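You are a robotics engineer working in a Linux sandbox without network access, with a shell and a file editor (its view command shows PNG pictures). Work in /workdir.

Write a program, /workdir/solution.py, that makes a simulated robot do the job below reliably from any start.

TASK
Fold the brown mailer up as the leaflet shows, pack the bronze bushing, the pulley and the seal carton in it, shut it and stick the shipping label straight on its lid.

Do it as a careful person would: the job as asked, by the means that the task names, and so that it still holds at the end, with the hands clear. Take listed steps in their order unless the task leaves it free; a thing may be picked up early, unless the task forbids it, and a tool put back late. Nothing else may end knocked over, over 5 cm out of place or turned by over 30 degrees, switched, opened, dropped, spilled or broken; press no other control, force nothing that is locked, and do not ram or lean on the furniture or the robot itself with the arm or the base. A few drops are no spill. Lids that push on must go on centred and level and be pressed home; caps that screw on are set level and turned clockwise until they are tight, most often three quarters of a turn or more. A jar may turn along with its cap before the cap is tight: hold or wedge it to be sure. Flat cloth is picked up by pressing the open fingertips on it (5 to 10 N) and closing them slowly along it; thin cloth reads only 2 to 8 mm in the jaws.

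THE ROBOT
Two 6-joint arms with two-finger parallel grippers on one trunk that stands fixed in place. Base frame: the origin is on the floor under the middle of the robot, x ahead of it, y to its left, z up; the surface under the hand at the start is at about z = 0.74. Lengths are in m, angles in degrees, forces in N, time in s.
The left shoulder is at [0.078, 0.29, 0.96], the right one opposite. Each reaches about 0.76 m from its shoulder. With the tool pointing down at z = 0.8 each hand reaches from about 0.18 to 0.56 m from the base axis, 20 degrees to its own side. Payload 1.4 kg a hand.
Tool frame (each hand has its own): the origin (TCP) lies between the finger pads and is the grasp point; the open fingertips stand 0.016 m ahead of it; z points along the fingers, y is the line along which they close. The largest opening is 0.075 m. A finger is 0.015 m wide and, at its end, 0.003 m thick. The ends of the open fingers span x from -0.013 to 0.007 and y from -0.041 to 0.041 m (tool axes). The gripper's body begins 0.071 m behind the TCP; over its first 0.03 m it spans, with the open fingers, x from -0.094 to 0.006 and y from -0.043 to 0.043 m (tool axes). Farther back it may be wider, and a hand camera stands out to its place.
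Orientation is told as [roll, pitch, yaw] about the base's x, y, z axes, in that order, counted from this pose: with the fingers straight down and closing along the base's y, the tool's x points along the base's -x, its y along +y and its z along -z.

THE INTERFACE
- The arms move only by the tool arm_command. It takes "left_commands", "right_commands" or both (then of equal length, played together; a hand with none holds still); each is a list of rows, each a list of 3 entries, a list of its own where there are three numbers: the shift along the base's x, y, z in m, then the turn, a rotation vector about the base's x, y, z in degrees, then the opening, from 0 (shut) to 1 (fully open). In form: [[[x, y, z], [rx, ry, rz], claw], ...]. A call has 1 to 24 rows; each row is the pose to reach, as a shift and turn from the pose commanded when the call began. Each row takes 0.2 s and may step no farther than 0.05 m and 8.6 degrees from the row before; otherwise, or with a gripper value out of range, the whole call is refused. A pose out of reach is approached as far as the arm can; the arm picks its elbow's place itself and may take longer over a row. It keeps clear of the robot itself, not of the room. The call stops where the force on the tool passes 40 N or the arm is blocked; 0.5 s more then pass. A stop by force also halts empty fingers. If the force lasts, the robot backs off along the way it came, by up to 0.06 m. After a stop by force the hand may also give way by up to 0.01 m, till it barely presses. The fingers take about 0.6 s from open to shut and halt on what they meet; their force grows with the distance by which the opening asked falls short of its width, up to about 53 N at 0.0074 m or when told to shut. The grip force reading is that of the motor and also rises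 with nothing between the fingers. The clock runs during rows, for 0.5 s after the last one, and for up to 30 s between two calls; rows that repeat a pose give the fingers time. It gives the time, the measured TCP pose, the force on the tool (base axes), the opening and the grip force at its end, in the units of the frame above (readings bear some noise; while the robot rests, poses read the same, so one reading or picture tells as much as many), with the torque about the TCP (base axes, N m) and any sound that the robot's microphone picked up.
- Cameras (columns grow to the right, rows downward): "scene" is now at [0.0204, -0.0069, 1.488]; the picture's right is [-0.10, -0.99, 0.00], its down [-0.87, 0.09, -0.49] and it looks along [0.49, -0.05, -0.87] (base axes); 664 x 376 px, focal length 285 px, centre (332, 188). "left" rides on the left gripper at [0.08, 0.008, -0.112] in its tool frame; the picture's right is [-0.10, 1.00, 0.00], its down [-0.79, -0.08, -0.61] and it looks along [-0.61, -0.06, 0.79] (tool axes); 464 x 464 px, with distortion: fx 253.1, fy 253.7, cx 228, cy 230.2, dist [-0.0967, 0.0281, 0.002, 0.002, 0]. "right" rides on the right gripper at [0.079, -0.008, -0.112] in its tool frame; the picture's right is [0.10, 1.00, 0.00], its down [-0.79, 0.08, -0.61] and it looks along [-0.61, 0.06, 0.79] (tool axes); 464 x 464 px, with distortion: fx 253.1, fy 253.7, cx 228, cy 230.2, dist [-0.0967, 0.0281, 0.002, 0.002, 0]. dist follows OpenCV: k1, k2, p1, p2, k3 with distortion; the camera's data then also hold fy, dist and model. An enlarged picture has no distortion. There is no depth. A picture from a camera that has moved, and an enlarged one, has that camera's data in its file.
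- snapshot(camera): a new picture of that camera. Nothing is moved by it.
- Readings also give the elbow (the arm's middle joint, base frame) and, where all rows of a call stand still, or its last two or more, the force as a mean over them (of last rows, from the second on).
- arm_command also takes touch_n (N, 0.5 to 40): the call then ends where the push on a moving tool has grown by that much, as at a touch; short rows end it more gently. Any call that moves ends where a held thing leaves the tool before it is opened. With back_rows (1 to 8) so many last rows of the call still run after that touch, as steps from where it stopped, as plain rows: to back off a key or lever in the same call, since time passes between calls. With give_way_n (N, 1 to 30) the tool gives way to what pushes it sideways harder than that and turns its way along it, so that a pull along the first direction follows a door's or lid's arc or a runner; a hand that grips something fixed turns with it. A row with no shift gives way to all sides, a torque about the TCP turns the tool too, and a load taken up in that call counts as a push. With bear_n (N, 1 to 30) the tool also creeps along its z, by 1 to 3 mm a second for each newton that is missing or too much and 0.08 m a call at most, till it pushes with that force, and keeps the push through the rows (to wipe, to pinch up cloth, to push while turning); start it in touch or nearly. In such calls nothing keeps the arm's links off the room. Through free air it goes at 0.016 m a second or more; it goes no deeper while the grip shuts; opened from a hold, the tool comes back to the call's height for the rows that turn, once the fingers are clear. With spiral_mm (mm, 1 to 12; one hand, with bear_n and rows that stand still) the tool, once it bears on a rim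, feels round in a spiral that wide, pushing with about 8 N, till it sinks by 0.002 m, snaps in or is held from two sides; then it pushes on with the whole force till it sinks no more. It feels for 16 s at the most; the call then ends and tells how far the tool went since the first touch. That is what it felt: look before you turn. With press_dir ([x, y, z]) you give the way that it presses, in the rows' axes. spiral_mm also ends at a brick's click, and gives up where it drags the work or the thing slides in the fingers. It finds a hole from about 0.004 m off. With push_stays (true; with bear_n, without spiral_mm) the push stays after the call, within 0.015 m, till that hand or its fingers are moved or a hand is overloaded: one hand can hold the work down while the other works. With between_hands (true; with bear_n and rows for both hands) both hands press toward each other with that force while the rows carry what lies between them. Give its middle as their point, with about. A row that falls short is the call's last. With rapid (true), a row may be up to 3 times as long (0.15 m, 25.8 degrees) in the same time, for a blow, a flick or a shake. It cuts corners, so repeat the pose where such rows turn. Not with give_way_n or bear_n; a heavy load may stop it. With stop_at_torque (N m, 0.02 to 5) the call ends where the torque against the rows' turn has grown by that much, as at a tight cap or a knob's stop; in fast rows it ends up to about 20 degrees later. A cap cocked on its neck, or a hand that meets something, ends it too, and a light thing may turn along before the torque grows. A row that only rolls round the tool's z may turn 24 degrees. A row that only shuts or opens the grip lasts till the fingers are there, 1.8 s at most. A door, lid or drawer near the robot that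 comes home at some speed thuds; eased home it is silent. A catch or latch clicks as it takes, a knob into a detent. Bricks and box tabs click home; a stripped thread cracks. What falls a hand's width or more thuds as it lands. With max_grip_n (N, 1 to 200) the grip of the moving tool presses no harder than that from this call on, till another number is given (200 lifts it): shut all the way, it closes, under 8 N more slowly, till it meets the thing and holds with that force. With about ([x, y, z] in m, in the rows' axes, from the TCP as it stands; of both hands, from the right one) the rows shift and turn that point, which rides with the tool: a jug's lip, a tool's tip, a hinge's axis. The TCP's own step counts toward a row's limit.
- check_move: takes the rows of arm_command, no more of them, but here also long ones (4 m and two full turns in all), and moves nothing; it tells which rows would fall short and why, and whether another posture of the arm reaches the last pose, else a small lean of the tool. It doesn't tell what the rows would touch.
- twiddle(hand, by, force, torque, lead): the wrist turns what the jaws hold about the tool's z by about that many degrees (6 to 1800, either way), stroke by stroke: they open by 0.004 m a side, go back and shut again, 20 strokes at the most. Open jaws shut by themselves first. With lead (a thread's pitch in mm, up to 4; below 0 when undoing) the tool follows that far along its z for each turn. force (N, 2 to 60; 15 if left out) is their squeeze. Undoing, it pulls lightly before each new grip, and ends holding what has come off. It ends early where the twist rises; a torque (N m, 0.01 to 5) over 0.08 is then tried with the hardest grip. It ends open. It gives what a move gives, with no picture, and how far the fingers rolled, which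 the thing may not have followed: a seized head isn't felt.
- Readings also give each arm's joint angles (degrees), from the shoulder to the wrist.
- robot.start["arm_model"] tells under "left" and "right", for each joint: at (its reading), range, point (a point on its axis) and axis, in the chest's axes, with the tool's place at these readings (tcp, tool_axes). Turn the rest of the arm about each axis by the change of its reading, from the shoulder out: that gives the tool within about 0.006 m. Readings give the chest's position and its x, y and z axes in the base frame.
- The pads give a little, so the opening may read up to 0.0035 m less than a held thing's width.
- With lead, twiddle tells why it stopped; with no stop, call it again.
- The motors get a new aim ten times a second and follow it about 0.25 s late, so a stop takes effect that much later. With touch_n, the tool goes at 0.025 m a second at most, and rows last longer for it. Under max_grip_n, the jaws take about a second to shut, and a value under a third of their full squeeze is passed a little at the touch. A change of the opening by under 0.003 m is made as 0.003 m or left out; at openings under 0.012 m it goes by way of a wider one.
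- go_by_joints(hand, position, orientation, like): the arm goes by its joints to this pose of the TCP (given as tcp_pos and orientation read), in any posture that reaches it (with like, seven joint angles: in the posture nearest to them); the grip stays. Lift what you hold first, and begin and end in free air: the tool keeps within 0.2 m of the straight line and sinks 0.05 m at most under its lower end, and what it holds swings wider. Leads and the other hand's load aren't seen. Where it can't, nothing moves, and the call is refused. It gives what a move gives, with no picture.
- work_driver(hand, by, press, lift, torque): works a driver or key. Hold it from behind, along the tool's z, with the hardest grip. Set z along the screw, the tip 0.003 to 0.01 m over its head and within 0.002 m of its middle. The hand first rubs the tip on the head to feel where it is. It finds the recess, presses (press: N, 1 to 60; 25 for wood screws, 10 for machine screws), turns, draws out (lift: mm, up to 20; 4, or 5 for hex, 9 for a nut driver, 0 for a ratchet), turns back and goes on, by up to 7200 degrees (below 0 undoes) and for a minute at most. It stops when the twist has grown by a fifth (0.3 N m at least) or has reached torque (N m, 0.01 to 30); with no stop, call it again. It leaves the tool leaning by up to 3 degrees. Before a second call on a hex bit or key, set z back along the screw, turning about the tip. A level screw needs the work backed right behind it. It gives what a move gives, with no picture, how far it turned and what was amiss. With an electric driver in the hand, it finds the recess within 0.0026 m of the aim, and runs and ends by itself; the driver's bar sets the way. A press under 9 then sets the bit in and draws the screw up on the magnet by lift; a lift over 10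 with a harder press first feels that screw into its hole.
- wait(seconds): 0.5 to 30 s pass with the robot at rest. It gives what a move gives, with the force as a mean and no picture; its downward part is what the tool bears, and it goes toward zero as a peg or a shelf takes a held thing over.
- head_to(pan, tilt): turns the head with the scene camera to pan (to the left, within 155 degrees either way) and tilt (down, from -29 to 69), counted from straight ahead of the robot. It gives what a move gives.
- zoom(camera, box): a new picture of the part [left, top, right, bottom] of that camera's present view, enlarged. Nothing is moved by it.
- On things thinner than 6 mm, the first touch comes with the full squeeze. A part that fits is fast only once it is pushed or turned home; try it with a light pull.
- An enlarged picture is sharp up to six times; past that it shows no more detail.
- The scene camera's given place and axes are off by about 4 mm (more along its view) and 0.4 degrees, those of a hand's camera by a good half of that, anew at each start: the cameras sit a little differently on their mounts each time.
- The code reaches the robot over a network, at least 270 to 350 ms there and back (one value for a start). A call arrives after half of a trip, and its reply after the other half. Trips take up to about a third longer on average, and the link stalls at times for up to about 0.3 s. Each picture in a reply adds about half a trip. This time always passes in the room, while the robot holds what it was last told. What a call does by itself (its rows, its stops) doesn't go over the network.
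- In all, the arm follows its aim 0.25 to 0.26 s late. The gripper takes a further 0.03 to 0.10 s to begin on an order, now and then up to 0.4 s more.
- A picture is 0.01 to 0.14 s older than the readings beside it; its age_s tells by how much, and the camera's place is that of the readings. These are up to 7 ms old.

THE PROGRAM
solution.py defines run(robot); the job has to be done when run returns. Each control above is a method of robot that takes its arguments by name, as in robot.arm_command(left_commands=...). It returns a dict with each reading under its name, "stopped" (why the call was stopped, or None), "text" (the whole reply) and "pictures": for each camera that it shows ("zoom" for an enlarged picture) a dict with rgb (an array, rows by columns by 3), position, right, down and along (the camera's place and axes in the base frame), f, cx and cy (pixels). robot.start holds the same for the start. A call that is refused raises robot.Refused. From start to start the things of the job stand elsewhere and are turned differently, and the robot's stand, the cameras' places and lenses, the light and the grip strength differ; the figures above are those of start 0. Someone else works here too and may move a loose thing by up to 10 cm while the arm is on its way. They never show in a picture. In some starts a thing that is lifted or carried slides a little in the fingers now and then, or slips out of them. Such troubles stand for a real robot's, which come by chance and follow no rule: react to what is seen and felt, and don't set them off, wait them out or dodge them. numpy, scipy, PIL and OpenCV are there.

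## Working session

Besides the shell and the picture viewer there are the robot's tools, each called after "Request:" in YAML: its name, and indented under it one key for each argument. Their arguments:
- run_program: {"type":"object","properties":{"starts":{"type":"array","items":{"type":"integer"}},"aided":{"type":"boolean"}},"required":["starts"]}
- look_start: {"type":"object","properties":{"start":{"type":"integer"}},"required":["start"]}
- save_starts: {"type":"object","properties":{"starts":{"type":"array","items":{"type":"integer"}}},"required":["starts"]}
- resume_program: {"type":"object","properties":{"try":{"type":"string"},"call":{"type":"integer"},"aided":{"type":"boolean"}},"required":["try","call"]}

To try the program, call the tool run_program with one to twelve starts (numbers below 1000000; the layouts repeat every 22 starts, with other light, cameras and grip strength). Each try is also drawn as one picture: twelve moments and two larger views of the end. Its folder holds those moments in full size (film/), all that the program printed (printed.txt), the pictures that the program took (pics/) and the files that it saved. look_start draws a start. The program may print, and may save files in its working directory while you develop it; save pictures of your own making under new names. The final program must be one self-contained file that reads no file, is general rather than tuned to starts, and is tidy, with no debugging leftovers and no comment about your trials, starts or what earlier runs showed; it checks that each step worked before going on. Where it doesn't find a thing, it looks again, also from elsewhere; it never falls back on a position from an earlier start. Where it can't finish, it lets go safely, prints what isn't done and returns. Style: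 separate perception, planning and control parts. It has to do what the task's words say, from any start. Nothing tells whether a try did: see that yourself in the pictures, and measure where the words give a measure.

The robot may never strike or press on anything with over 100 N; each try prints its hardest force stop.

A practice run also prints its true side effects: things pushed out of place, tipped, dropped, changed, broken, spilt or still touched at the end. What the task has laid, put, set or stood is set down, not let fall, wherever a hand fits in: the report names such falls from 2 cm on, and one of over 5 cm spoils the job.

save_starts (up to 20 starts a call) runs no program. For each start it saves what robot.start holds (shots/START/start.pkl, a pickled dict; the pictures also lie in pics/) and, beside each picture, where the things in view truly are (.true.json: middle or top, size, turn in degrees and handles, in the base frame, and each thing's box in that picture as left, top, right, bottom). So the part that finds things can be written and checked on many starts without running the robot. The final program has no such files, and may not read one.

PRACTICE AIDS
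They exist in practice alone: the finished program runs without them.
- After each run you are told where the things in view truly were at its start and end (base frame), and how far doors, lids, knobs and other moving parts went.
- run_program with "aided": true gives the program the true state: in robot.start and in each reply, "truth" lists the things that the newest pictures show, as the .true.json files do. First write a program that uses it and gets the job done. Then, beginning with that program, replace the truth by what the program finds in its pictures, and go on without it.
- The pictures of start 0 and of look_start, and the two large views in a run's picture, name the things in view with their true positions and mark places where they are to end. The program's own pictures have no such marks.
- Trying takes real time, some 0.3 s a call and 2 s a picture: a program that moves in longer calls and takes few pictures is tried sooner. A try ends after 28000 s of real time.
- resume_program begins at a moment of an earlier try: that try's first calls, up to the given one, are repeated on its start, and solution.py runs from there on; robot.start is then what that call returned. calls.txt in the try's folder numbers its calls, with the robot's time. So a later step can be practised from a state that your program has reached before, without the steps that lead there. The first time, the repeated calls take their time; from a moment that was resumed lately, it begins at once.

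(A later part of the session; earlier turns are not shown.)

```bash
cd /workdir && cat src/60_plans.py
```

```text
# ======================================================================================
# Planning: where the work is done
# ======================================================================================


def rest_aim(hand):
    """Out of the scene camera's way."""
    side = CHAINS[hand].side
    return Aim(np.array([0.26, 0.50 * side, 0.96]), turn(UP, 20 * side) @ DOWN, 0.0)


def ready_aim(hand, width=0.0):
    return Aim(np.array([0.30, 0.32 * CHAINS[hand].side, 0.95]), DOWN, width)


def leaning(toward, lean, camera_side):
    """Axes of a tool whose wrist leans from the vertical toward a level direction."""
    level = unit([toward[0], toward[1], 0])
    return turn(np.cross(UP, level), lean) @ tool_axes(-UP, unit([camera_side[0], camera_side[1], 0]))


def room_to_body(balls):
    """How far balls keep from the plate on which the arms stand."""
    return np.maximum(balls[..., 0] - 0.18, balls[..., 2] - 0.895) - balls[..., 3]


def free_sweep(arm, start, end, other_balls, table):
    """Whether an arm keeps off the robot and off whatever may stand on the table between two postures."""
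    for joints in np.linspace(start, end, 8):
        balls = arm.chain.balls(joints, 0.0)
        floor = TABLE_Z + np.where(balls[:, 1] < -0.04, 0.11, 0.05)
        if ((balls[:, 2] - balls[:, 3] < floor).any() or balls[:, 0].max() > table.back - 0.06
                or gap_between(balls, other_balls) < 0.05 or room_to_body(balls[:-12]).min() < 0.015):
            return False
    return True


def calibration_aims(arm, other_arm, mailer, table, count):
    """Poses from which a hand's camera sees the flat blank, with the joints set as differently as may be."""
    random, options = np.random.default_rng(0), []
    other_balls = other_arm.chain.balls(other_arm.joints, other_arm.width)
    for _ in range(600):
        axes = leaning(random.normal(size=2), random.uniform(0, 55), random.normal(size=2))
        gaze = axes @ [-0.61, 0, 0.79]
        tip = mailer.at(0, 25, 0) - random.uniform(0.22, 0.36) * gaze + axes @ (FINGERTIP - HAND_CAMERA)
        joints = arm.joints_for(tip, axes) if gaze[2] < -0.6 and tip[2] > TABLE_Z + 0.06 else None
        if joints is None or arm.chain.margin(joints) < 8 or joints[2] < 52 * DEG:  # a stretched arm reads less truly
            continue
        if free_sweep(arm, arm.joints, joints, other_balls, table):
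            options.append((joints, Aim(tip, axes)))
    visited, aims = [arm.joints], []
    while options and len(aims) < count:
        novelty = [min(np.linalg.norm((joints - seen) * [1, 1, 1, 1, 1.5, 0.5]) for seen in visited) for joints, _ in options]
        joints, aim = options.pop(int(np.argmax(novelty)))
        if free_sweep(arm, visited[-1], joints, other_balls, table):
            visited.append(joints)
            aims.append(aim)
    return aims


class Stand(NamedTuple):
    """Where the mailer stands: the middle of its bottom, and its yaw."""
    x: float
    y: float
    yaw: float

    def at(self, points):
        """The places of points given in the mailer's frame."""
        return np.array(points) @ turn(UP, self.yaw).T + [self.x, self.y, TABLE_Z]

    def holds(self, mailer, shift, degrees):
        return np.hypot(*(mailer.origin[:2] - self[:2])) < shift and abs(wrap(mailer.yaw - self.yaw)) < degrees

    @staticmethod
    def of(mailer):
        return Stand(*mailer.origin[:2], mailer.yaw)


def room_for_blank(stand, belief):
    """How far the flat blank would keep from the label feeder and from what stands at the back."""
    rim, label = stand.at(RIM_POINT[::3]), belief.things[LABEL]
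    beside = np.abs((rim - label.at(FEEDER_MIDDLE)) @ turn(UP, label.yaw))[:, :2] - 0.06
    return min(np.where(beside.max(1) > 0, np.linalg.norm(np.maximum(beside, 0), axis=1), beside.max(1)).min(),
               belief.table.back - rim[:, 0].max() + 0.01)


def clear_of_feeder(belief, x, yaw):
    return max([Stand(x, y, yaw) for y in np.arange(0.05, 0.2, 0.01)], key=lambda stand: min(room_for_blank(stand, belief), 0.03))


def stand_for_tuck(belief):
    """With the tuck flap within easy reach of the left hand."""
    return clear_of_feeder(belief, max(0.40, belief.table.front + 0.065), -35)


def stand_for_walls(belief):
    """Turned so that one hand gets under the lid from the side while the other holds the bottom."""
    return clear_of_feeder(belief, min(max(0.39, belief.table.front + 0.075), belief.table.back - 0.285), -60)


def stand_for_sides(belief):
    """Square to the robot, with room for the right hand between the mailer and the feeder."""
    return Stand(max(0.40, belief.table.front + 0.045), 0.135, -90)


def stand_for_lid(belief):
    """Within the reach of both hands from above."""
    return Stand(max(0.395, belief.table.front + 0.055), 0.03, -90)


TURNING_POINT = np.array([0.0, 0.035, 0.0])  # the middle of the flat blank's outline


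def stands_along(corners, step=15.0):
    """Stands on the way through corners (x, y of the turning point, yaw), at most a step of yaw or 2 mm a degree apart."""
    poses = [corners[0]]
    for a, b in zip(corners, corners[1:]):
        count = int(np.ceil(max(abs(b[2] - a[2]), np.hypot(*(b - a)[:2]) / (2 * MM)) / step - 1e-6))
        poses += list(np.linspace(a, b, count + 1)[1:])
    return [Stand(*(pose[:2] - turn(UP, pose[2])[:2] @ TURNING_POINT), pose[2]) for pose in poses]


def drag_route(belief, goal):
    """The corners of a way along which the flat blank can be dragged and turned to a stand."""
    mailer = belief.mailer()
    start, end = Stand.of(mailer).at(TURNING_POINT)[:2], goal.at(TURNING_POINT)[:2]
    need = min(room_for_blank(Stand.of(mailer), belief), room_for_blank(goal, belief), 0.025) - 0.003
    swing, routes = wrap(goal.yaw - mailer.yaw), []
    for yaw in (mailer.yaw + swing, mailer.yaw + swing - 360 * np.sign(swing)):
        first, last = np.r_[start, mailer.yaw], np.r_[end, yaw]
        routes.append([first, last])
        for pivot in [(end[0] + x, y) for x in (-0.04, -0.02, 0.0, 0.04) for y in np.arange(0.0, 0.24, 0.03)]:
            before, after = np.r_[pivot, mailer.yaw], np.r_[pivot, yaw]
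            routes += [[first, before, last], [first, after, last], [first, before, after, last]]

    def cost(route):
        stands = stands_along(route)
        room = min(room_for_blank(stand, belief) for stand in stands)
        return len(stands) + 2 * len(route) + 2000 * max(need - room, 0)

    return min(routes, key=cost)


def work_zone(belief, route):
    """Places on the table that the mailer or the fingers will pass over."""
    blank = np.vstack([RIM_POINT[::3], 0.6 * RIM_POINT[::6]])
    walls, sides = stand_for_walls(belief), stand_for_sides(belief)
    return np.vstack([stand.at(blank) for stand in stands_along(route) + [walls]] + [
        sides.at(blank[blank[:, 1] < 0.12]),
        walls.at([(-0.13, y, 0) for y in (0.1, 0.16, 0.22, 0.27)]),
        sides.at([(-0.27, y, 0) for y in (-0.04, 0.0, 0.04)]),
    ])


def room_from(zone, place):
    return np.linalg.norm((zone - place)[:, :2], axis=1).min()


def parking_places(belief, zone, name):
    """Bare places outside the work zone where a part can wait, the best first."""
    others = np.array([sighting.place for key, sighting in belief.things.items() if key != name])

    def cost(place):
        reach = np.hypot(*(place - CHAINS["left"].base)[:2])
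        return (max(0.065 - room_from(zone, place), 0) * 30 + max(0.08 - room_from(others, place), 0) * 40
                + max(abs(reach - 0.41) - 0.07, 0) * 6 - min(room_from(zone, place), 0.12))

    table = belief.table
    places = [np.array([x, y, TABLE_Z]) for x in np.arange(table.front + 0.05, table.back - 0.07, 0.015) for y in np.arange(0.25, 0.6, 0.015)]
    return sorted(filter(table.is_bare, places), key=cost)


DRAG_FORCE = 8.0
DRAG_PANELS = [name for name in NAMES if name != "bottom" and not name.endswith("top")]


def drag_path(aim, start, end):
    """The aims with which a fingertip, pressed on the card, goes along as the blank moves from one stand to another."""
    swing, first, last = wrap(end.yaw - start.yaw), start.at(TURNING_POINT), end.at(TURNING_POINT)
    shares = np.linspace(0, 1, max(3, int(abs(swing) / 10) + 2))
    tips = np.array([first + share * (last - first) + turn(UP, share * swing) @ (aim.tip - first) for share in shares])
    drags = np.gradient(tips, axis=0)
    drags = 0.55 * drags / np.maximum(np.linalg.norm(drags, axis=1), 2 * MM)[:, None]
    return [Aim(tip, turn(UP, share * swing) @ aim.axes, 0.0, DRAG_FORCE * (drag - UP)) for share, tip, drag in zip(shares, tips, drags)]


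def plan_drag(planner, mailer, goal):
    """Where and how the two fingertips are set on the flat blank to drag it to a stand.

    They hold little better than the table does, so they go far apart and on small panels, whose corners travel as they do.
    """
    start, options = Stand.of(mailer), {hand: [] for hand in HANDS}
    swing = wrap(goal.yaw - start.yaw)
    for name, hand in itertools.product(DRAG_PANELS, HANDS):
        outline = np.c_[PANELS[name].outline, np.full(len(PANELS[name].outline), CARD)]
        points = np.vstack([(outline.min(0) + outline.max(0)) / 2, outline])
        before, after = start.at(points), goal.at(points)
        if min(before[0, 0], after[0, 0]) < planner.belief.table.front + 0.015 or mailer.angles[name] > 8:
            continue
        to_base, ways = CHAINS[hand].base - (before[0] + after[0]) / 2, list(itertools.product((0, 12, 27, 42), (0, 90, 180, 270)))
        aims = [Aim(before[0], turn(UP, -swing / 2) @ leaning(to_base, lean, turn(UP, roll) @ to_base), 0.0) for lean, roll in ways]
        paths = [[raised(path[step], 3 * MM) for step in (0, len(path) // 2, -1)] for path in (drag_path(aim, start, goal) for aim in aims)]
        cost, number = planner.choose(hand, paths, [[mailer]] * 3, planner.idle(other(hand)), np.array([(lean / 30) ** 2 for lean, _ in ways]))
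        if cost < 30:
            travel = np.linalg.norm(after - before, axis=1)
            options[hand].append((cost, travel[0], travel[1:].mean(), aims[number], [planner.swept(hand, [aim]) for aim in paths[number]]))
    best = (np.inf, None)
    for left, right in itertools.product(*options.values()):
        cost = left[0] + right[0] + 60 * (left[2] + right[2]) / (left[1] + right[1]) - 60 + 1 / max(np.linalg.norm(left[3].tip - right[3].tip), MM)
        if cost < best[0] and all(gap_between(padded(a), padded(b)) > 0.01 for a, b in zip(left[4], right[4])):
            best = cost, dict(zip(HANDS, (left[3], right[3])))
    require_room("right", best[0])
    return best[1]
```

```bash
cd /workdir && cat src/70_steps.py | sed -n 1,330p
```

```text
# ======================================================================================
# The job, step by step
# ======================================================================================


class Job:
    def __init__(self, robot):
        self.belief = Belief()
        self.rig = Rig(robot, self.belief)
        self.eyes = Eyes(self.rig, self.belief)
        self.planner = Planner(self.rig.arms, self.belief)
        self.hands = Hands(self.rig, self.planner)
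        self.doubted = {}  # sightings of things that a hand's camera did not bear out
        self.pinch_tilts = {}  # for each flap, how the jaws are tilted as they press beside it
        self.label_grip = None  # how the right hand holds the label, while it does
        self.label_pressed = False

    def steps(self):
        return [
            ("finding the mailer, the parts and the label", self.get_bearings),
            ("making room for the work", self.make_room),
            ("folding the front and back walls", self.fold_walls),
            ("folding the ears", self.fold_ears),
            ("rolling the side walls", self.roll_sides),
            ("folding the tuck flap and the wings", self.fold_lid_flaps),
            ("packing the parts", self.pack),
            ("shutting the lid", self.shut),
            ("sticking the label on", self.label),
        ]

    @property
    def mailer(self):
        return self.belief.mailer()

    def achieve(self, goal, done, action, *arguments, tries=5):
        """Repeat an action, with a look at the mailer after it, till its goal is met."""
        for _ in range(tries):
            if done():
                return
            try:
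                action(*arguments)
                self.hands.retire()
            except Failure as trouble:
                print(f"Trouble with {goal}: {trouble}")
                self.hands.recover()
            self.planner.target = None
            self.eyes.look()
        if not done():
            raise Failure(f"{goal} did not come right")

    def fold(self, crease, least, action, *arguments):
        self.achieve(f"the {crease}", lambda: self.mailer.angles[crease] > least, action, *arguments)

    def confirm(self, planned):
        """Make sure, with a hand about to touch it, that the mailer lies where the plan has it."""
        self.eyes.glance()
        if not Stand.of(planned).holds(self.mailer, 0.008, 4):
            raise Failure("the mailer has been moved")

    def confirm_thing(self, hand, name):
        """Make sure, with the camera of the hand that is about to take it, that a thing lies where it was seen.

        A doubt is settled if the head's camera has found the thing at the same place again since.
        """
        seen, doubted = self.belief.things[name], self.doubted.get(name)
        near = self.eyes.sight_from(hand, name, seen.place, 0.03)
        if doubted is not None and np.linalg.norm(doubted.place - seen.place) < 0.006:
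            return near or seen
        if near is None or np.linalg.norm(near.place - seen.place) > 0.016 or name == CARTON and abs(sin(near.yaw - seen.yaw)) > 0.25:
            self.doubted[name] = seen
            raise Failure(f"the {name} may have been moved")
        return near

    # ---------------------------------------------------------------------- finding things

    def get_bearings(self):
        self.rig.swing({hand: [rest_aim(hand)] for hand in HANDS})
        self.eyes.find_flat_blank()
        for hand in HANDS:
            self.calibrate(hand)
        self.belief.fix_calibration()
        for name in (LABEL, *PARTS):
            self.eyes.find(name)
        self.eyes.look()

    def calibrate(self, hand):
        rig, colours = self.rig, []
        rig.swing({hand: [ready_aim(hand)]})
        for aim in calibration_aims(rig.arms[hand], rig.arms[other(hand)], self.mailer, self.belief.table, 9):
            try:
                rig.swing({hand: [aim]}, hold=3)
            except Stopped:
                rig.swing({hand: [ready_aim(hand)]}, hold=2)
                rig.resync(hand)
                continue
            colours += filter(None, [self.eyes.calibrate_with(hand)])
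            if len(colours) == 6:
                break
        rig.swing({hand: [ready_aim(hand), rest_aim(hand)]})
        if len(colours) < 3:
            raise Failure(f"the {hand} hand's camera does not find the mailer")
        self.belief.colours[hand] = Colours(*np.median(colours, axis=0))

    # ---------------------------------------------------------------------- moving the mailer

    def make_room(self):
        goal = stand_for_tuck(self.belief)
        zone = work_zone(self.belief, drag_route(self.belief, goal))
        for name in sorted(PARTS, key=lambda name: -room_from(zone, self.belief.things[name].place)):
            self.achieve(f"setting the {name} aside", lambda: self.is_aside(name, zone), self.set_aside, name, zone)

    def drag_to(self, goal, shift=0.012, degrees=4):
        def arrived():
            return goal.holds(self.mailer, shift, degrees)

        self.achieve("dragging the blank", arrived, self.drag_along, goal, arrived, tries=8)

    def drag_along(self, goal, arrived):
        for _ in range(4):
            stands = [stand for stand in stands_along(drag_route(self.belief, goal), 50) if not stand.holds(self.mailer, 0.02, 6)]
            self.drag(stands[0] if stands else goal)
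            if arrived():
                return

    def drag(self, goal):
        """Press two fingertips on the flat blank and lead it toward a stand."""
        rig, planned, down = self.rig, self.mailer, -DRAG_FORCE * UP
        aims = plan_drag(self.planner, planned, goal)
        for hand in HANDS:
            if rig.arms[hand].pose()[0][2] < TABLE_Z + 0.15:
                self.hands.travel(hand, ready_aim(hand))
        for hand, aim in aims.items():
            self.hands.travel(hand, raised(aim, 0.06))
        self.confirm(planned)
        rig.move_together({hand: [raised(aim, 8 * MM)] for hand, aim in aims.items()}, hold=1)
        rig.move_together({hand: [aim, Aim(push=down)] for hand, aim in aims.items()}, step=5 * MM, hold=1)
        for _ in range(2):
            paths = {hand: drag_path(aim, Stand.of(self.mailer), goal) for hand, aim in aims.items()}
            self.belief.expect_place(0.01, 3, goal[:2], goal.yaw)
            rig.move_together(paths, step=30 * MM, spin=8, hold=1)
            aims = {hand: path[-1] for hand, path in paths.items()}
            self.eyes.glance()
            if goal.holds(self.mailer, 0.008, 3) or not goal.holds(self.mailer, 0.025, 8):
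                break
        tips = {hand: arm.pose()[0] for hand, arm in rig.arms.items()}
        rig.move_together({hand: [Aim(tip, push=down), Aim(), Aim(tip + 0.01 * UP)] for hand, tip in tips.items()})
        for hand, arm in rig.arms.items():
            self.hands.withdraw(hand, clear_of(arm.aim()).tip - arm.aim().tip)

    def shift_to(self, stand, within=0.012):
        self.achieve("shifting the mailer", lambda: stand.holds(self.mailer, within, 4), self.shift, stand)

    def shift(self, stand):
        """Take the mailer by its front wall and slide it to a stand."""
        planned = self.mailer
        hand, aims = plan_shift(self.planner, planned, stand)
        self.hands.travel(hand, drawn_back(aims[0], 0.05))
        self.confirm(planned)
        self.rig.approach(hand, aims[0])
        self.hands.grip(hand, 15)
        self.belief.expect_place(0.01, 3, stand[:2], stand.yaw)
        if "front wall" in self.belief.springy:
            self.belief.expect({"front wall": 88})
        self.rig.move(hand, *[raised(aim, 4 * MM)._replace(width=0.0) for aim in aims], Aim(aims[-1].tip), hold=2)
        self.hands.release(hand)

    # ---------------------------------------------------------------------- folding

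    def held_stroke(self, hand, touches, spots, force, shapes=(), sequel=lambda last: []):
        """Hold the bottom down with the other hand at one of some spots. Returns the aims of a stroke."""
        planner, planned, holder = self.planner, self.mailer, other(hand)
        aims = sum(planner.stroke(hand, touches(planned), planner.idle(holder)), [])
        aim = planner.hold(holder, [planned.at(*spot, 2.8) for spot in spots], force,
                           [planned] + [planned.folded(folds) for folds in shapes], planner.swept(hand, aims + sequel(aims[-1])))
        self.hands.hover(holder, aim)
        self.confirm(planned)
        self.hands.hold_down(holder, aim, force)
        self.eyes.glance()
        return planner.stroke(hand, touches(self.mailer))

    def bend_up(self, crease):
        """Give a flat flap enough of a bend for a finger to get under it."""
        rig, planned, down = self.rig, self.mailer, -PINCH_FORCE * UP
        hand, pinch = plan_pinch(self.planner, planned, crease)
        self.hands.travel(hand, pinch.hovering())
        self.confirm(planned)
        pinch = pinch._replace(hinge=pinch.hinge + self.mailer.origin - planned.origin)
        wide = min(pinch.length + 0.014, JAW_SPAN)
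        inward, level = -pinch.outward * (wide - pinch.length) / 2, self.pinch_tilts.get(crease, -3)
        rig.move(hand, pinch.aim(level, wide, inward + 6 * MM * UP), hold=2)
        rig.settle(hand)
        rig.move(hand, pinch.aim(level, wide, inward), Aim(push=down), step=3 * MM, hold=1)
        before = rig.arms[hand].pose()[0]
        self.belief.expect({crease: 0.42 * (pinch.tilt - 6)})
        width = self.hands.grip(hand, 12, 0.02, down)
        inward = inward + pinch.outward * (wide - width) / 2
        if width < pinch.length - 0.012:
            inner_slid = (rig.arms[hand].pose()[0] - before) @ pinch.outward > 0
            self.pinch_tilts[crease] = level + (5 if inner_slid else -3)
            raise Failure("a finger has slid over the flap")
        lift = [pinch.aim(tilt, width, inward, down)._replace(width=None) for tilt in np.linspace(level + 3, pinch.tilt, 6)]
        rig.move(hand, *lift, spin=8, hold=1, may_slip=1)
        tip, axes = rig.arms[hand].pose()
        parting = pinch.aim(pinch.tilt, wide).tip - pinch.aim(pinch.tilt, rig.arms[hand].width).tip
        rig.move(hand, Aim(tip + parting, axes, wide, down), step=3 * MM, hold=1, may_slip=2, max_grip_n=200)
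        self.hands.gripping.discard(hand)
        rig.move(hand, *self.hands.ease(hand), pinch.leaving())

    def fold_walls(self):
        self.fold("tuck flap", 12, self.bend_up_at, stand_for_tuck(self.belief), 0.025, "tuck flap")
        self.fold("front wall", 10, self.bend_up_at, stand_for_walls(self.belief), 0.015, "front wall")
        self.fold("back wall", 74, self.raise_back_wall)
        self.fold("front wall", 74, self.raise_front_wall)

    def bend_up_at(self, stand, within, crease):
        self.drag_to(stand, within, within / (3 * MM))
        self.bend_up(crease)

    def raise_back_wall(self):
        if self.mailer.angles["back wall"] < 25:
            self.drag_to(stand_for_walls(self.belief), 0.02, 5)
        spots = [(x, -24) for x in (-20, 0, 20)]
        phases = self.held_stroke("left", back_wall_touches, spots, 20, [{"back wall": 160, "lid": -58}])
        rest = {"back wall": 92, "lid": -23, "tuck flap": 20, "left back ear": -38, "right back ear": -40}
        self.raise_wall("left", "back wall", phases, rest, self.mailer.way(-0.07, 0, 0.01))

    def raise_front_wall(self):
        spots = itertools.product((-70, -58), (24, 31))
        shapes = [{"front wall": angle} for angle in (75, 100, 130)] + [{"front wall": 158, "left front ear": -75, "right front ear": -75}]
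        phases = self.held_stroke("right", front_wall_touches, spots, 22, shapes)
        self.raise_wall("right", "front wall", phases, {"front wall": 96, "left front ear": -42, "right front ear": -42})

    def raise_wall(self, hand, wall, phases, rest, away=None):
        """Swing a wall up and press it far past upright, against its ears, till the crease has set."""
        rig, mailer = self.rig, self.mailer
        entry, lift, swing, crease = phases
        self.hands.enter(hand, entry)
        self.belief.expect(rest)
        if lift:
            rig.move(hand, lift[0], step=8 * MM, hold=2)
            rig.move(hand, *lift[1:], step=9 * MM)
        offset = self.hands.follow(hand, swing)
        for aim, force in zip(crease, (12, 18, 20)):
            toward = unit(aim.push)
            offset = offset - toward * (offset @ toward)
            rig.move(hand, aim._replace(tip=aim.tip + offset, push=force * toward), step=8 * MM, hold=2)
        for force in (24, 28, 32):
            rig.wait(2)
            if fold_reached(mailer, wall, rig.arms[hand].pose()[0]) > 158:
                break
            rig.move(hand, Aim(push=force * toward), hold=1)
        rig.wait(6)
        self.hands.retrace(hand, swing + crease, away)
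        self.hands.let_go(other(hand))

    def fold_ears(self):
        for side, end in itertools.product(HANDS, ("back", "front")):
            self.fold(f"{side} {end} ear", 80, self.fold_ear, side, end)

    def fold_ear(self, side, end):
        ear, wall = f"{side} {end} ear", end + " wall"
        self.shift_to(stand_for_sides(self.belief), 0.02)
        self.achieve(f"easing the {wall}", lambda: self.mailer.angles[wall] < 85, self.nudge, side, end, 55, 48, 77)
        entry, fold = self.held_stroke(side, lambda mailer: ear_touches(mailer, side, end), far_spots(side), 15)
        self.hands.enter(side, entry)
        self.belief.expect({ear: 5, wall: None})
        self.hands.follow(side, fold, stride=3, limit=0.0, blocked=0.024)
        self.belief.expect({ear: 95, wall: 76})
        self.rig.wait(1)
        self.hands.retrace(side, fold[-7:])
        self.hands.let_go(other(side))

    def nudge(self, hand, end, x, height, goal):
        entry, push = self.held_stroke(hand, lambda mailer: nudge_touches(mailer, end, SIGN[hand] * x, height, goal), far_spots(hand), 12)
        self.hands.enter(hand, entry)
        self.belief.expect({end + " wall": goal})
        self.rig.move(hand, *push, step=5 * MM, hold=2)
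        self.hands.press_to(hand, push[-1], unit(push[-1].push))
        self.hands.retrace(hand, entry[-1:] + push[:1])
        self.hands.let_go(other(hand))

    def set_wall_upright(self, end):
        if self.mailer.angles[end + " wall"] > 90:
            self.nudge("right", end, 55, 48, 86)
        else:
            self.nudge("right", end, *((82, 35, 95) if end == "back" else (35, 45, 91)))

    def roll_sides(self):
        for side in ("right", "left"):
            self.achieve(f"the {side} side wall", lambda: self.is_rolled(side), self.roll, side)
        self.belief.hold_fast({"front wall": 90, "back wall": 90})

    def is_rolled(self, side):
        return side + " outer wall" not in self.belief.springy and self.mailer.angles[side + " outer wall"] > 80

    def roll(self, side):
        """Stand a side up, roll its end over the ears and push it down inside till its tabs click."""
        rig, hands, angles = self.rig, self.hands, self.mailer.angles
        self.shift_to(stand_for_sides(self.belief), 0.02)
        if angles[side + " outer wall"] > 35 and angles[side + " wall top"] + angles[side + " inner wall"] > 75:
            down, out = self.hook_again(side)
        else:
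            down, out = self.hook(side)
        clicks = rig.clicks
        try:
            self.belief.expect({**rolled_side(side), **side_chain(side, 62, 57, 50)})
            hands.follow(side, down, stride=2, limit=0.0, step=5 * MM)
            self.latch(side, lambda: rig.clicks > clicks)
        finally:
            if rig.clicks > clicks:
                self.belief.hold_fast(rolled_side(side))
        hands.open(side, 0.03)
        rig.move(side, *out, may_slip=3)
        hands.let_go(other(side))

    def hook(self, side):
        """Lift a side and press its end level over the ears. Returns the aims that take it down, and those out."""
        rig, hands = self.rig, self.hands
        if not self.is_rolled(other(side)):
            for end in ("back", "front"):
                self.achieve(f"righting the {end} wall", lambda: 83 < self.mailer.angles[end + " wall"] < 97, self.set_wall_upright, end)
        if self.mailer.angles[side + " outer wall"] < 8:
            self.fold(side + " inner wall", 9, self.bend_up, side + " inner wall")
            self.shift_to(stand_for_sides(self.belief), 0.02)
        entry, lift = self.held_stroke(side, lambda mailer: roll_touches(self.planner, mailer, side), far_spots(side), 16,
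                                       sequel=lambda last: sum(roll_jaws(self.mailer, side, last), []))
        over, level, down, out = roll_jaws(self.mailer, side, lift[-1])
        hands.enter(side, entry)
```

```bash
cd /workdir && cat src/62_strokes.py src/66_hands.py
```

```text
# ======================================================================================
# Planning: attitudes and ways of the hands
# ======================================================================================


class Touch(NamedTuple):
    """A waypoint of a stroke of the shut fingertips, which leaves the tool's attitude to the planner."""
    place: np.ndarray
    mailers: list  # the shapes that the mailer may have by then
    toward: np.ndarray = NO_PUSH  # the way in which the fingertips face the card
    force: float = 0.0
    back: float = 0.0  # how far the tool is drawn back along its length
    attitudes: np.ndarray = None  # the only tool axes allowed


def sample_attitudes(count=110, steepest=72):
    """Tool axes spread evenly over all leans and rolls."""
    leans = np.degrees(np.arccos(np.linspace(1, cos(steepest), count)))
    return np.array([
        leaning((cos(137.5 * n), sin(137.5 * n)), lean, (cos(roll), sin(roll)))
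        for n, lean in enumerate(leans) for roll in range(0, 360, 18)
    ])


ATTITUDES = sample_attitudes()
NEARBY_TURNS = Rotation.from_rotvec(np.random.default_rng(0).normal(0, 5 * DEG, (200, 3))).as_matrix()


def tips_for(touch, axes):
    """The fingertips' middle when their leading corner is at a touch's place."""
    lead = np.tanh(3 * touch.toward @ axes)
    corner = np.stack([1.5 + 5.5 * lead[..., 0], 3 * lead[..., 1], np.full(lead.shape[:-1], touch.back / MM)], -1) * MM
    return touch.place - (axes @ corner[..., None])[..., 0]


def shortfall(room, scale):
    """A cost that grows with the room that is missing, at the worst place and at all of them."""
    missing = (np.minimum(room, 0) / scale) ** 2
    return 0.7 * missing.max(-1) + 0.3 * missing.sum(-1)


def padded(balls):
    """Balls of an arm, grown by their share of the gap that the two arms keep."""
    return np.concatenate([balls[..., :3], balls[..., 3:] + np.minimum(1.4 * balls[..., 3:], 0.02)], -1)


def strain(chain, joints, push):
    """The cost of a push: the soft joints have to be commanded far beyond their posture."""
    bend = chain.push_torques(joints, push) / SERVO_STIFFNESS
    commanded = chain.balls(joints + bend, 0.0)[:-12]
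    return ((np.linalg.norm(bend) / (15 * DEG)) ** 2 + shortfall(room_to_body(commanded), 2.5 * MM)
            + (max(4 - chain.margin(joints + bend), 0) / 1.5) ** 2)


def clear_of(aim):
    """Where a hand waits before it takes an aim, and after it."""
    return raised(drawn_back(aim, 0.05), 0.02)._replace(push=NO_PUSH)


def require_room(hand, cost, limit=150):
    if cost > limit:
        raise Failure(f"the {hand} hand has no room for its work")


class Planner:
    """Finds attitudes and ways that keep an arm within its reach and off everything that it is not to touch."""

    def __init__(self, arms, belief):
        self.arms, self.belief = arms, belief
        self.target = None  # the thing that a hand is to come close to

    def obstacles(self):
        """Balls that fill what stands on the table."""
        balls = [np.zeros(4)]
        for name, sighting in self.belief.things.items():
            if name == LABEL:
                rows = (0.025, 0.05, 0.085) if name == self.target else (-0.02, 0.01, 0.05, 0.085)
                balls += [np.r_[sighting.at((x, y, -0.023)), 0.022 if name == self.target else 0.03] for x in (-0.04, 0, 0.04) for y in rows]
            elif name != self.target and is_inside(self.belief.mailer(), sighting):
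                balls += [np.r_[point, 0.0] for point in sighting.at(SHAPES[name] * [0.65, 0.65, 0] + 8 * MM * UP)]
            elif name != self.target:
                balls.append(np.r_[sighting.place, 0.025])
        return np.array(balls)

    def idle(self, hand):
        """The balls of an arm at rest."""
        return self.swept(hand, [rest_aim(hand)])

    def costs(self, hand, tips, axes, width, mailers, others=None, caution=1.0, leeway=0.0):
        """How bad poses are (under 1: good, over 20: unfit), and their joint readings.

        Caution multiplies the room that the hand keeps behind its fingertips; leeway is more room all round, for each pose.
        """
        arm = self.arms[hand]
        others = self.arms[other(hand)].balls() if others is None else others
        joints = arm.postures(tips, axes)
        margins = np.minimum(arm.chain.margin(joints), np.nan_to_num(arm.chain.solve(tips, axes)[:, 2] / DEG) - 22)
        costs, fit = np.full(len(tips), np.inf), margins > 3
        if not fit.any():
            return costs, joints
        shape = hand_balls(width)
        spare, leeway = caution * np.clip(0.12 * (-shape[:, 2] - 4 * MM), 0, 8 * MM), np.broadcast_to(leeway, len(tips))[:, None]
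        costs[fit] = (np.maximum(14 - margins[fit], 0) / 4) ** 2 + 0.5 * (1 + axes[fit, 2, 2])
        balls, links = carried(shape, tips[fit], axes[fit]), arm.chain.link_balls(joints[fit])
        numbers = np.flatnonzero(fit)

        def add(cost):
            """Add to the costs, and drop the poses that have become hopeless."""
            nonlocal numbers, balls, links
            costs[numbers] += cost
            keep = costs[numbers] < 40 + 2 * costs[numbers].min()
            costs[numbers[~keep]] += 1000
            numbers, balls, links = numbers[keep], balls[keep], links[keep]

        def forward():
            return np.concatenate([balls, links[:, :5]], 1)

        def large():
            return np.concatenate([balls[:, shape[:, 3] > 5 * MM], links], 1)

        add(shortfall(balls[..., 2] - balls[..., 3] - 2 * spare / caution - leeway[numbers] - TABLE_Z, 3 * MM) + shortfall(room_to_body(forward()), 4 * MM)
            + shortfall(self.belief.table.back - 0.01 - large()[..., 0] - large()[..., 3], 5 * MM)
            + shortfall(np.linalg.norm(links[:, 5:, :3] - balls[:, -1:, :3], axis=2) - 0.085, 5 * MM))
        rods = [ends @ np.swapaxes(axes[numbers], 1, 2) + tips[numbers, None] for ends in hand_rods(width)]
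        add(np.max([shortfall(-m.pierced(*rods), 1.5 * MM) for m in mailers], 0))
        spares = np.r_[spare, [caution * 8 * MM] * 5] + leeway[numbers]
        add(np.max([shortfall(m.distance(forward()[..., :3]) - forward()[..., 3] - spares, 3 * MM) for m in mailers], 0))
        add(shortfall(gaps(padded(large()), padded(others[others[:, 3] > 5 * MM])), 5 * MM))
        add(shortfall(gaps(forward(), self.obstacles()) - np.maximum(leeway[numbers], 12 * MM), 3 * MM))
        return costs, joints

    def choose(self, hand, sequences, shapes, others=None, penalties=0.0):
        """The cost and the number of the best of some sequences of aims, at whose stages the mailer has given shapes."""
        worst = np.zeros(len(sequences))
        for aims, mailers in zip(zip(*sequences), shapes):
            tips, axes, widths, _ = map(np.array, zip(*aims))
            costs, joints = self.costs(hand, tips, axes, widths.max(), mailers, others)
            costs += [strain(CHAINS[hand], q, aim.push) if aim.push.any() and cost < 100 else 0 for aim, q, cost in zip(aims, joints, costs)]
            worst = np.maximum(worst, costs)
        return (worst + penalties).min(), int((worst + penalties).argmin())

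    def stroke(self, hand, phases, others=None):
        """The aims of the best way through the touches, phase by phase."""
        total, postures, history = np.zeros(1), None, []
        for touch in sum(phases, []):
            axes = ATTITUDES if touch.attitudes is None else touch.attitudes
            tips = tips_for(touch, axes)
            costs, joints = self.costs(hand, tips, axes, 0.0, touch.mailers, others)
            best = np.argsort(costs)[:min(500, (costs < 1000).sum())]
            if len(best) == 0:
                raise Failure(f"the {hand} hand finds no way to {np.round(touch.place, 3)}")
            steps = np.zeros((1, len(best))) if postures is None else cdist(postures, joints[best]) / DEG
            steps = (steps / 22) ** 2 + (np.maximum(steps - 28, 0) / 4) ** 2
            ways = total[:, None] + steps
            total, postures = ways.min(0) + costs[best], joints[best]
            history.append((axes[best], ways.argmin(0), costs[best], tips[best], touch))
        aims, worst, index = [], 0.0, total.argmin()
        for axes, before, costs, tips, touch in history[::-1]:
            aims.append(Aim(tips[index], axes[index], 0.0, touch.force * touch.toward))
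            worst, index = max(worst, costs[index]), before[index]
        require_room(hand, worst)
        return [[aims.pop() for _ in phase] for phase in phases]

    def swept(self, hand, aims):
        """The larger balls that an arm fills on its way through aims."""
        arm = self.arms[hand]
        balls = np.vstack([arm.balls(arm.postures(aim.tip, aim.axes), aim.width) for aim in aims])
        return balls[balls[:, 3] > 5 * MM]

    def hold(self, hand, places, force, mailers, others):
        """The best way to hold the card down at one of some places while the other arm works."""
        chain, options = CHAINS[hand], []

        def rate(place, axes, count):
            tips = tips_for(Touch(place, None, -UP), axes)
            costs, joints = self.costs(hand, tips, axes, 0.0, mailers, others, 1.8)
            best = np.argsort(costs)[:min(count, (costs < 1000).sum())]
            costs = costs[best] + self.costs(hand, tips[best] - 0.05 * axes[best, :, 2] + 0.02 * UP, axes[best], 0.0, mailers[:1], None, 1.8)[0]
            for cost, index in zip(costs, best):
                options.append((cost + strain(chain, joints[index], -force * UP), place, Aim(tips[index], axes[index], 0.0)))
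            options.sort(key=lambda option: option[0])

        for place in places:
            rate(place, ATTITUDES[ATTITUDES[:, 2, 2] < -cos(52)], 30)
        for _, place, aim in options[:4]:
            rate(place, NEARBY_TURNS @ aim.axes, 10)
        require_room(hand, options[0][0] if options else np.inf, 600)
        return options[0][2]

    def route(self, hand, aim, low=False):
        """Aims between which the arm can swing joint by joint from where it is to another aim; with a load, low ones."""
        arm, mailers = self.arms[hand], [self.belief.mailer(), self.belief.mailer(self.belief.seen)]
        here, width = arm.aim(), max(aim.width or 0.0, arm.width)
        start, goal = arm.row.wanted, arm.joints_for(aim.tip, aim.axes)
        if goal is None:
            raise Failure(f"the {hand} hand cannot reach {np.round(aim.tip, 3)}")

        def rate(joints):
            tips, axes = arm.poses(joints)
            apart = np.minimum(np.linalg.norm(tips - here.tip, axis=1), np.linalg.norm(tips - aim.tip, axis=1))
            costs = self.costs(hand, tips, axes, width, mailers, leeway=np.clip(0.25 * apart, 0.002, 0.03))[0]
            return np.clip(costs - 1.5, 0, 500) + low * np.maximum(tips[:, 2] - max(here.tip[2], aim.tip[2]) - 0.04, 0) / 0.1

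        def edge_cost(first, second):
            return rate(np.linspace(first, second, 3 + int(np.abs(second - first).max() / (4 * DEG)))[1:-1]).sum()

        if edge_cost(start, goal) < 0.3:
            return [aim]
        handy = [ready_aim(hand)] + [shifted(end, far) for end in (here, aim) for shifted in (raised, drawn_back) for far in (0.04, 0.08, 0.14)]
        handy = np.array([arm.postures(point.tip, point.axes) for point in handy])
        random = np.random.default_rng(0)
        scattered = start + random.uniform(size=(200, 1)) * (goal - start) + random.normal(size=(200, 6)) * [18, 20, 22, 22, 22, 12] * DEG
        handy, scattered = (joints[arm.chain.margin(joints) > 6] for joints in (handy, scattered))
        postures = np.vstack([start, goal, handy, scattered[rate(scattered) <= 0.3 * low][:40]])
        tips, axes = arm.poses(postures)
        return [Aim(tips[number], axes[number], aim.width) for number in cheapest_path(postures, edge_cost)[1:-1]] + [aim]


def cheapest_path(postures, edge_cost, patience=150):
    """The numbers of the postures on the best way from the first to the second; edges are rated as they come up."""
    weights = 0.3 + cdist(postures, postures, "chebyshev") / (40 * DEG)
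    rated = np.zeros(weights.shape, bool)
    while True:
        before = dijkstra(np.where(rated | (rated.sum() < 2 * patience), weights, np.inf), indices=0, return_predecessors=True)[1]
        path = [1]
        while path[0] != 0:
            path.insert(0, before[path[0]])
        unrated = [(a, b) for a, b in zip(path, path[1:]) if not rated[a, b]]
        if not unrated:
            return path
        for a, b in unrated:
            weights[a, b] = weights[b, a] = weights[a, b] + edge_cost(postures[a], postures[b])
            rated[a, b] = rated[b, a] = True


# ======================================================================================
# Control: what the hands do
# ======================================================================================


class Hands:
    def __init__(self, rig, planner):
        self.rig, self.planner, self.arms = rig, planner, rig.arms
        self.gripping = set()
        self.holder = None  # the hand that holds the work still
        self.keeping = None  # a hand that must not let go, come what may

    def travel(self, hand, aim, hold=0):
        self.rig.swing({hand: self.planner.route(hand, aim, hand in self.gripping)}, hold)

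    def retire(self):
        """Take both hands out of the picture, the one that held the work last."""
        for hand in sorted(HANDS, key=lambda hand: hand == self.holder):
            if np.linalg.norm(self.arms[hand].aim().tip - rest_aim(hand).tip) > 0.03:
                self.travel(hand, rest_aim(hand))
            if self.arms[hand].adrift:
                self.rig.resync(hand)
        self.holder = None

    def enter(self, hand, aims):
        """Travel to the first aim and go on through the others to the last, which is next to the card."""
        self.travel(hand, aims[0])
        if len(aims) > 2:
            self.rig.move(hand, *aims[1:-1])
        self.rig.approach(hand, aims[-1])

    def follow(self, hand, aims, stride=1, limit=0.02, step=10 * MM, blocked=np.inf, offset=NO_PUSH):
        """Go through aims, taking out after every few what the soft arm has lagged. Returns the last correction."""
        for start in range(0, len(aims), stride):
            part = aims[start:start + stride]
            self.rig.move(hand, *[aim._replace(tip=aim.tip + offset) for aim in part], step=step, hold=1, may_slip=3)
            lag = part[-1].tip - self.arms[hand].pose()[0]
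            if np.linalg.norm(lag) > blocked:
                raise Failure(f"the {hand} hand is held up")
            offset = offset + 0.7 * lag
            offset = offset * min(1, limit / max(np.linalg.norm(offset), 1e-9))
        return offset

    def press_to(self, hand, aim, way):
        """Push on along a way till the fingertips have got as far as an aim."""
        beyond = 0.0
        for _ in range(4):
            lag = (aim.tip - self.arms[hand].pose()[0]) @ way
            if lag < 1.5 * MM or beyond > 0.02:
                return
            beyond += lag
            self.rig.move(hand, aim._replace(tip=aim.tip + beyond * way), step=4 * MM, hold=2)

    def retrace(self, hand, aims, away=None):
        """Go back through aims without pushing, then away, by default along the tool."""
        aims = [aim._replace(push=NO_PUSH) for aim in aims[::-1]]
        self.rig.move(hand, *aims, step=12 * MM, hold=1)
        self.withdraw(hand, -0.06 * aims[-1].axes[:, 2] if away is None else away)

    def withdraw(self, hand, way, *first):
        """After some first aims, go as much of a way as the arm's reach allows."""
        aim = self.arms[hand].aim()
        shares = [share for share in (1, 0.8, 0.6, 0.4, 0.2) if self.arms[hand].joints_for(aim.tip + share * way, aim.axes) is not None]
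        self.rig.move(hand, *first, Aim(aim.tip + max(shares, default=0) * way))

    def hover(self, hand, aim):
        self.travel(hand, clear_of(aim))

    def hold_down(self, hand, aim, force):
        self.holder = hand
        self.rig.move(hand, raised(aim, 7 * MM), hold=1)
        self.rig.move(hand, aim, Aim(push=-force * UP), step=4 * MM, hold=1)

    def relax(self, hand):
        """Stop pushing, and stay where the fingertips have got to."""
        self.rig.move(hand, Aim(self.arms[hand].pose()[0]), hold=2, may_slip=3)

    def ease(self, hand):
        """Take the sideways strain out of a hand that presses on something, so that it drags nothing as it leaves."""
        arm = self.arms[hand]
        aim = arm.aim()
        tip, axes = arm.pose()
        return [Aim(tip, axes, None, aim.push), Aim(tip, axes, None, aim.push), Aim(), Aim(tip + 8 * MM * UP)]

    def let_go(self, hand):
        aim = self.arms[hand].aim()
        self.withdraw(hand, clear_of(aim).tip - aim.tip, *self.ease(hand))

    def grip(self, hand, force, width=0.0, push=NO_PUSH):
        """Shut the fingers with a force. Returns their opening."""
        self.gripping.add(hand)
        self.rig.move(hand, Aim(width=width, push=push), hold=8, max_grip_n=force)
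        return self.arms[hand].width

    def open(self, hand, width, push=NO_PUSH):
        self.rig.move(hand, Aim(width=width, push=push), hold=2, may_slip=1, max_grip_n=200)
        self.gripping.discard(hand)

    def release(self, hand, width=0.04):
        """Stop pushing, open the fingers and draw them back."""
        self.relax(hand)
        self.open(hand, width)
        self.withdraw(hand, -0.06 * self.arms[hand].aim().axes[:, 2])

    def back_out(self, hand):
        """Get a hand clear of the work from wherever it has come to be."""
        aim = Aim(*self.arms[hand].pose())
        if aim.tip[2] < TABLE_Z + 0.2:
            for goal in (raised(drawn_back(aim, 0.06), 0.015), raised(aim, 0.05)):
                with contextlib.suppress(Failure):
                    self.rig.move(hand, aim, goal, hold=1)
                    return

    def recover(self):
        """Let go and bring both arms to rest after a move has gone wrong."""
        order = sorted(HANDS, key=lambda hand: hand == self.holder)
        for hand in order:
            if hand in self.gripping and hand != self.keeping:
                with contextlib.suppress(Failure):
                    self.open(hand, min(self.arms[hand].width + 0.015, JAW_SPAN))
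            self.back_out(hand)
        for hand in order:
            for _ in range(3):
                try:
                    self.travel(hand, rest_aim(hand), hold=2)
                    self.rig.resync(hand)
                    break
                except Failure:
                    self.back_out(hand)
```

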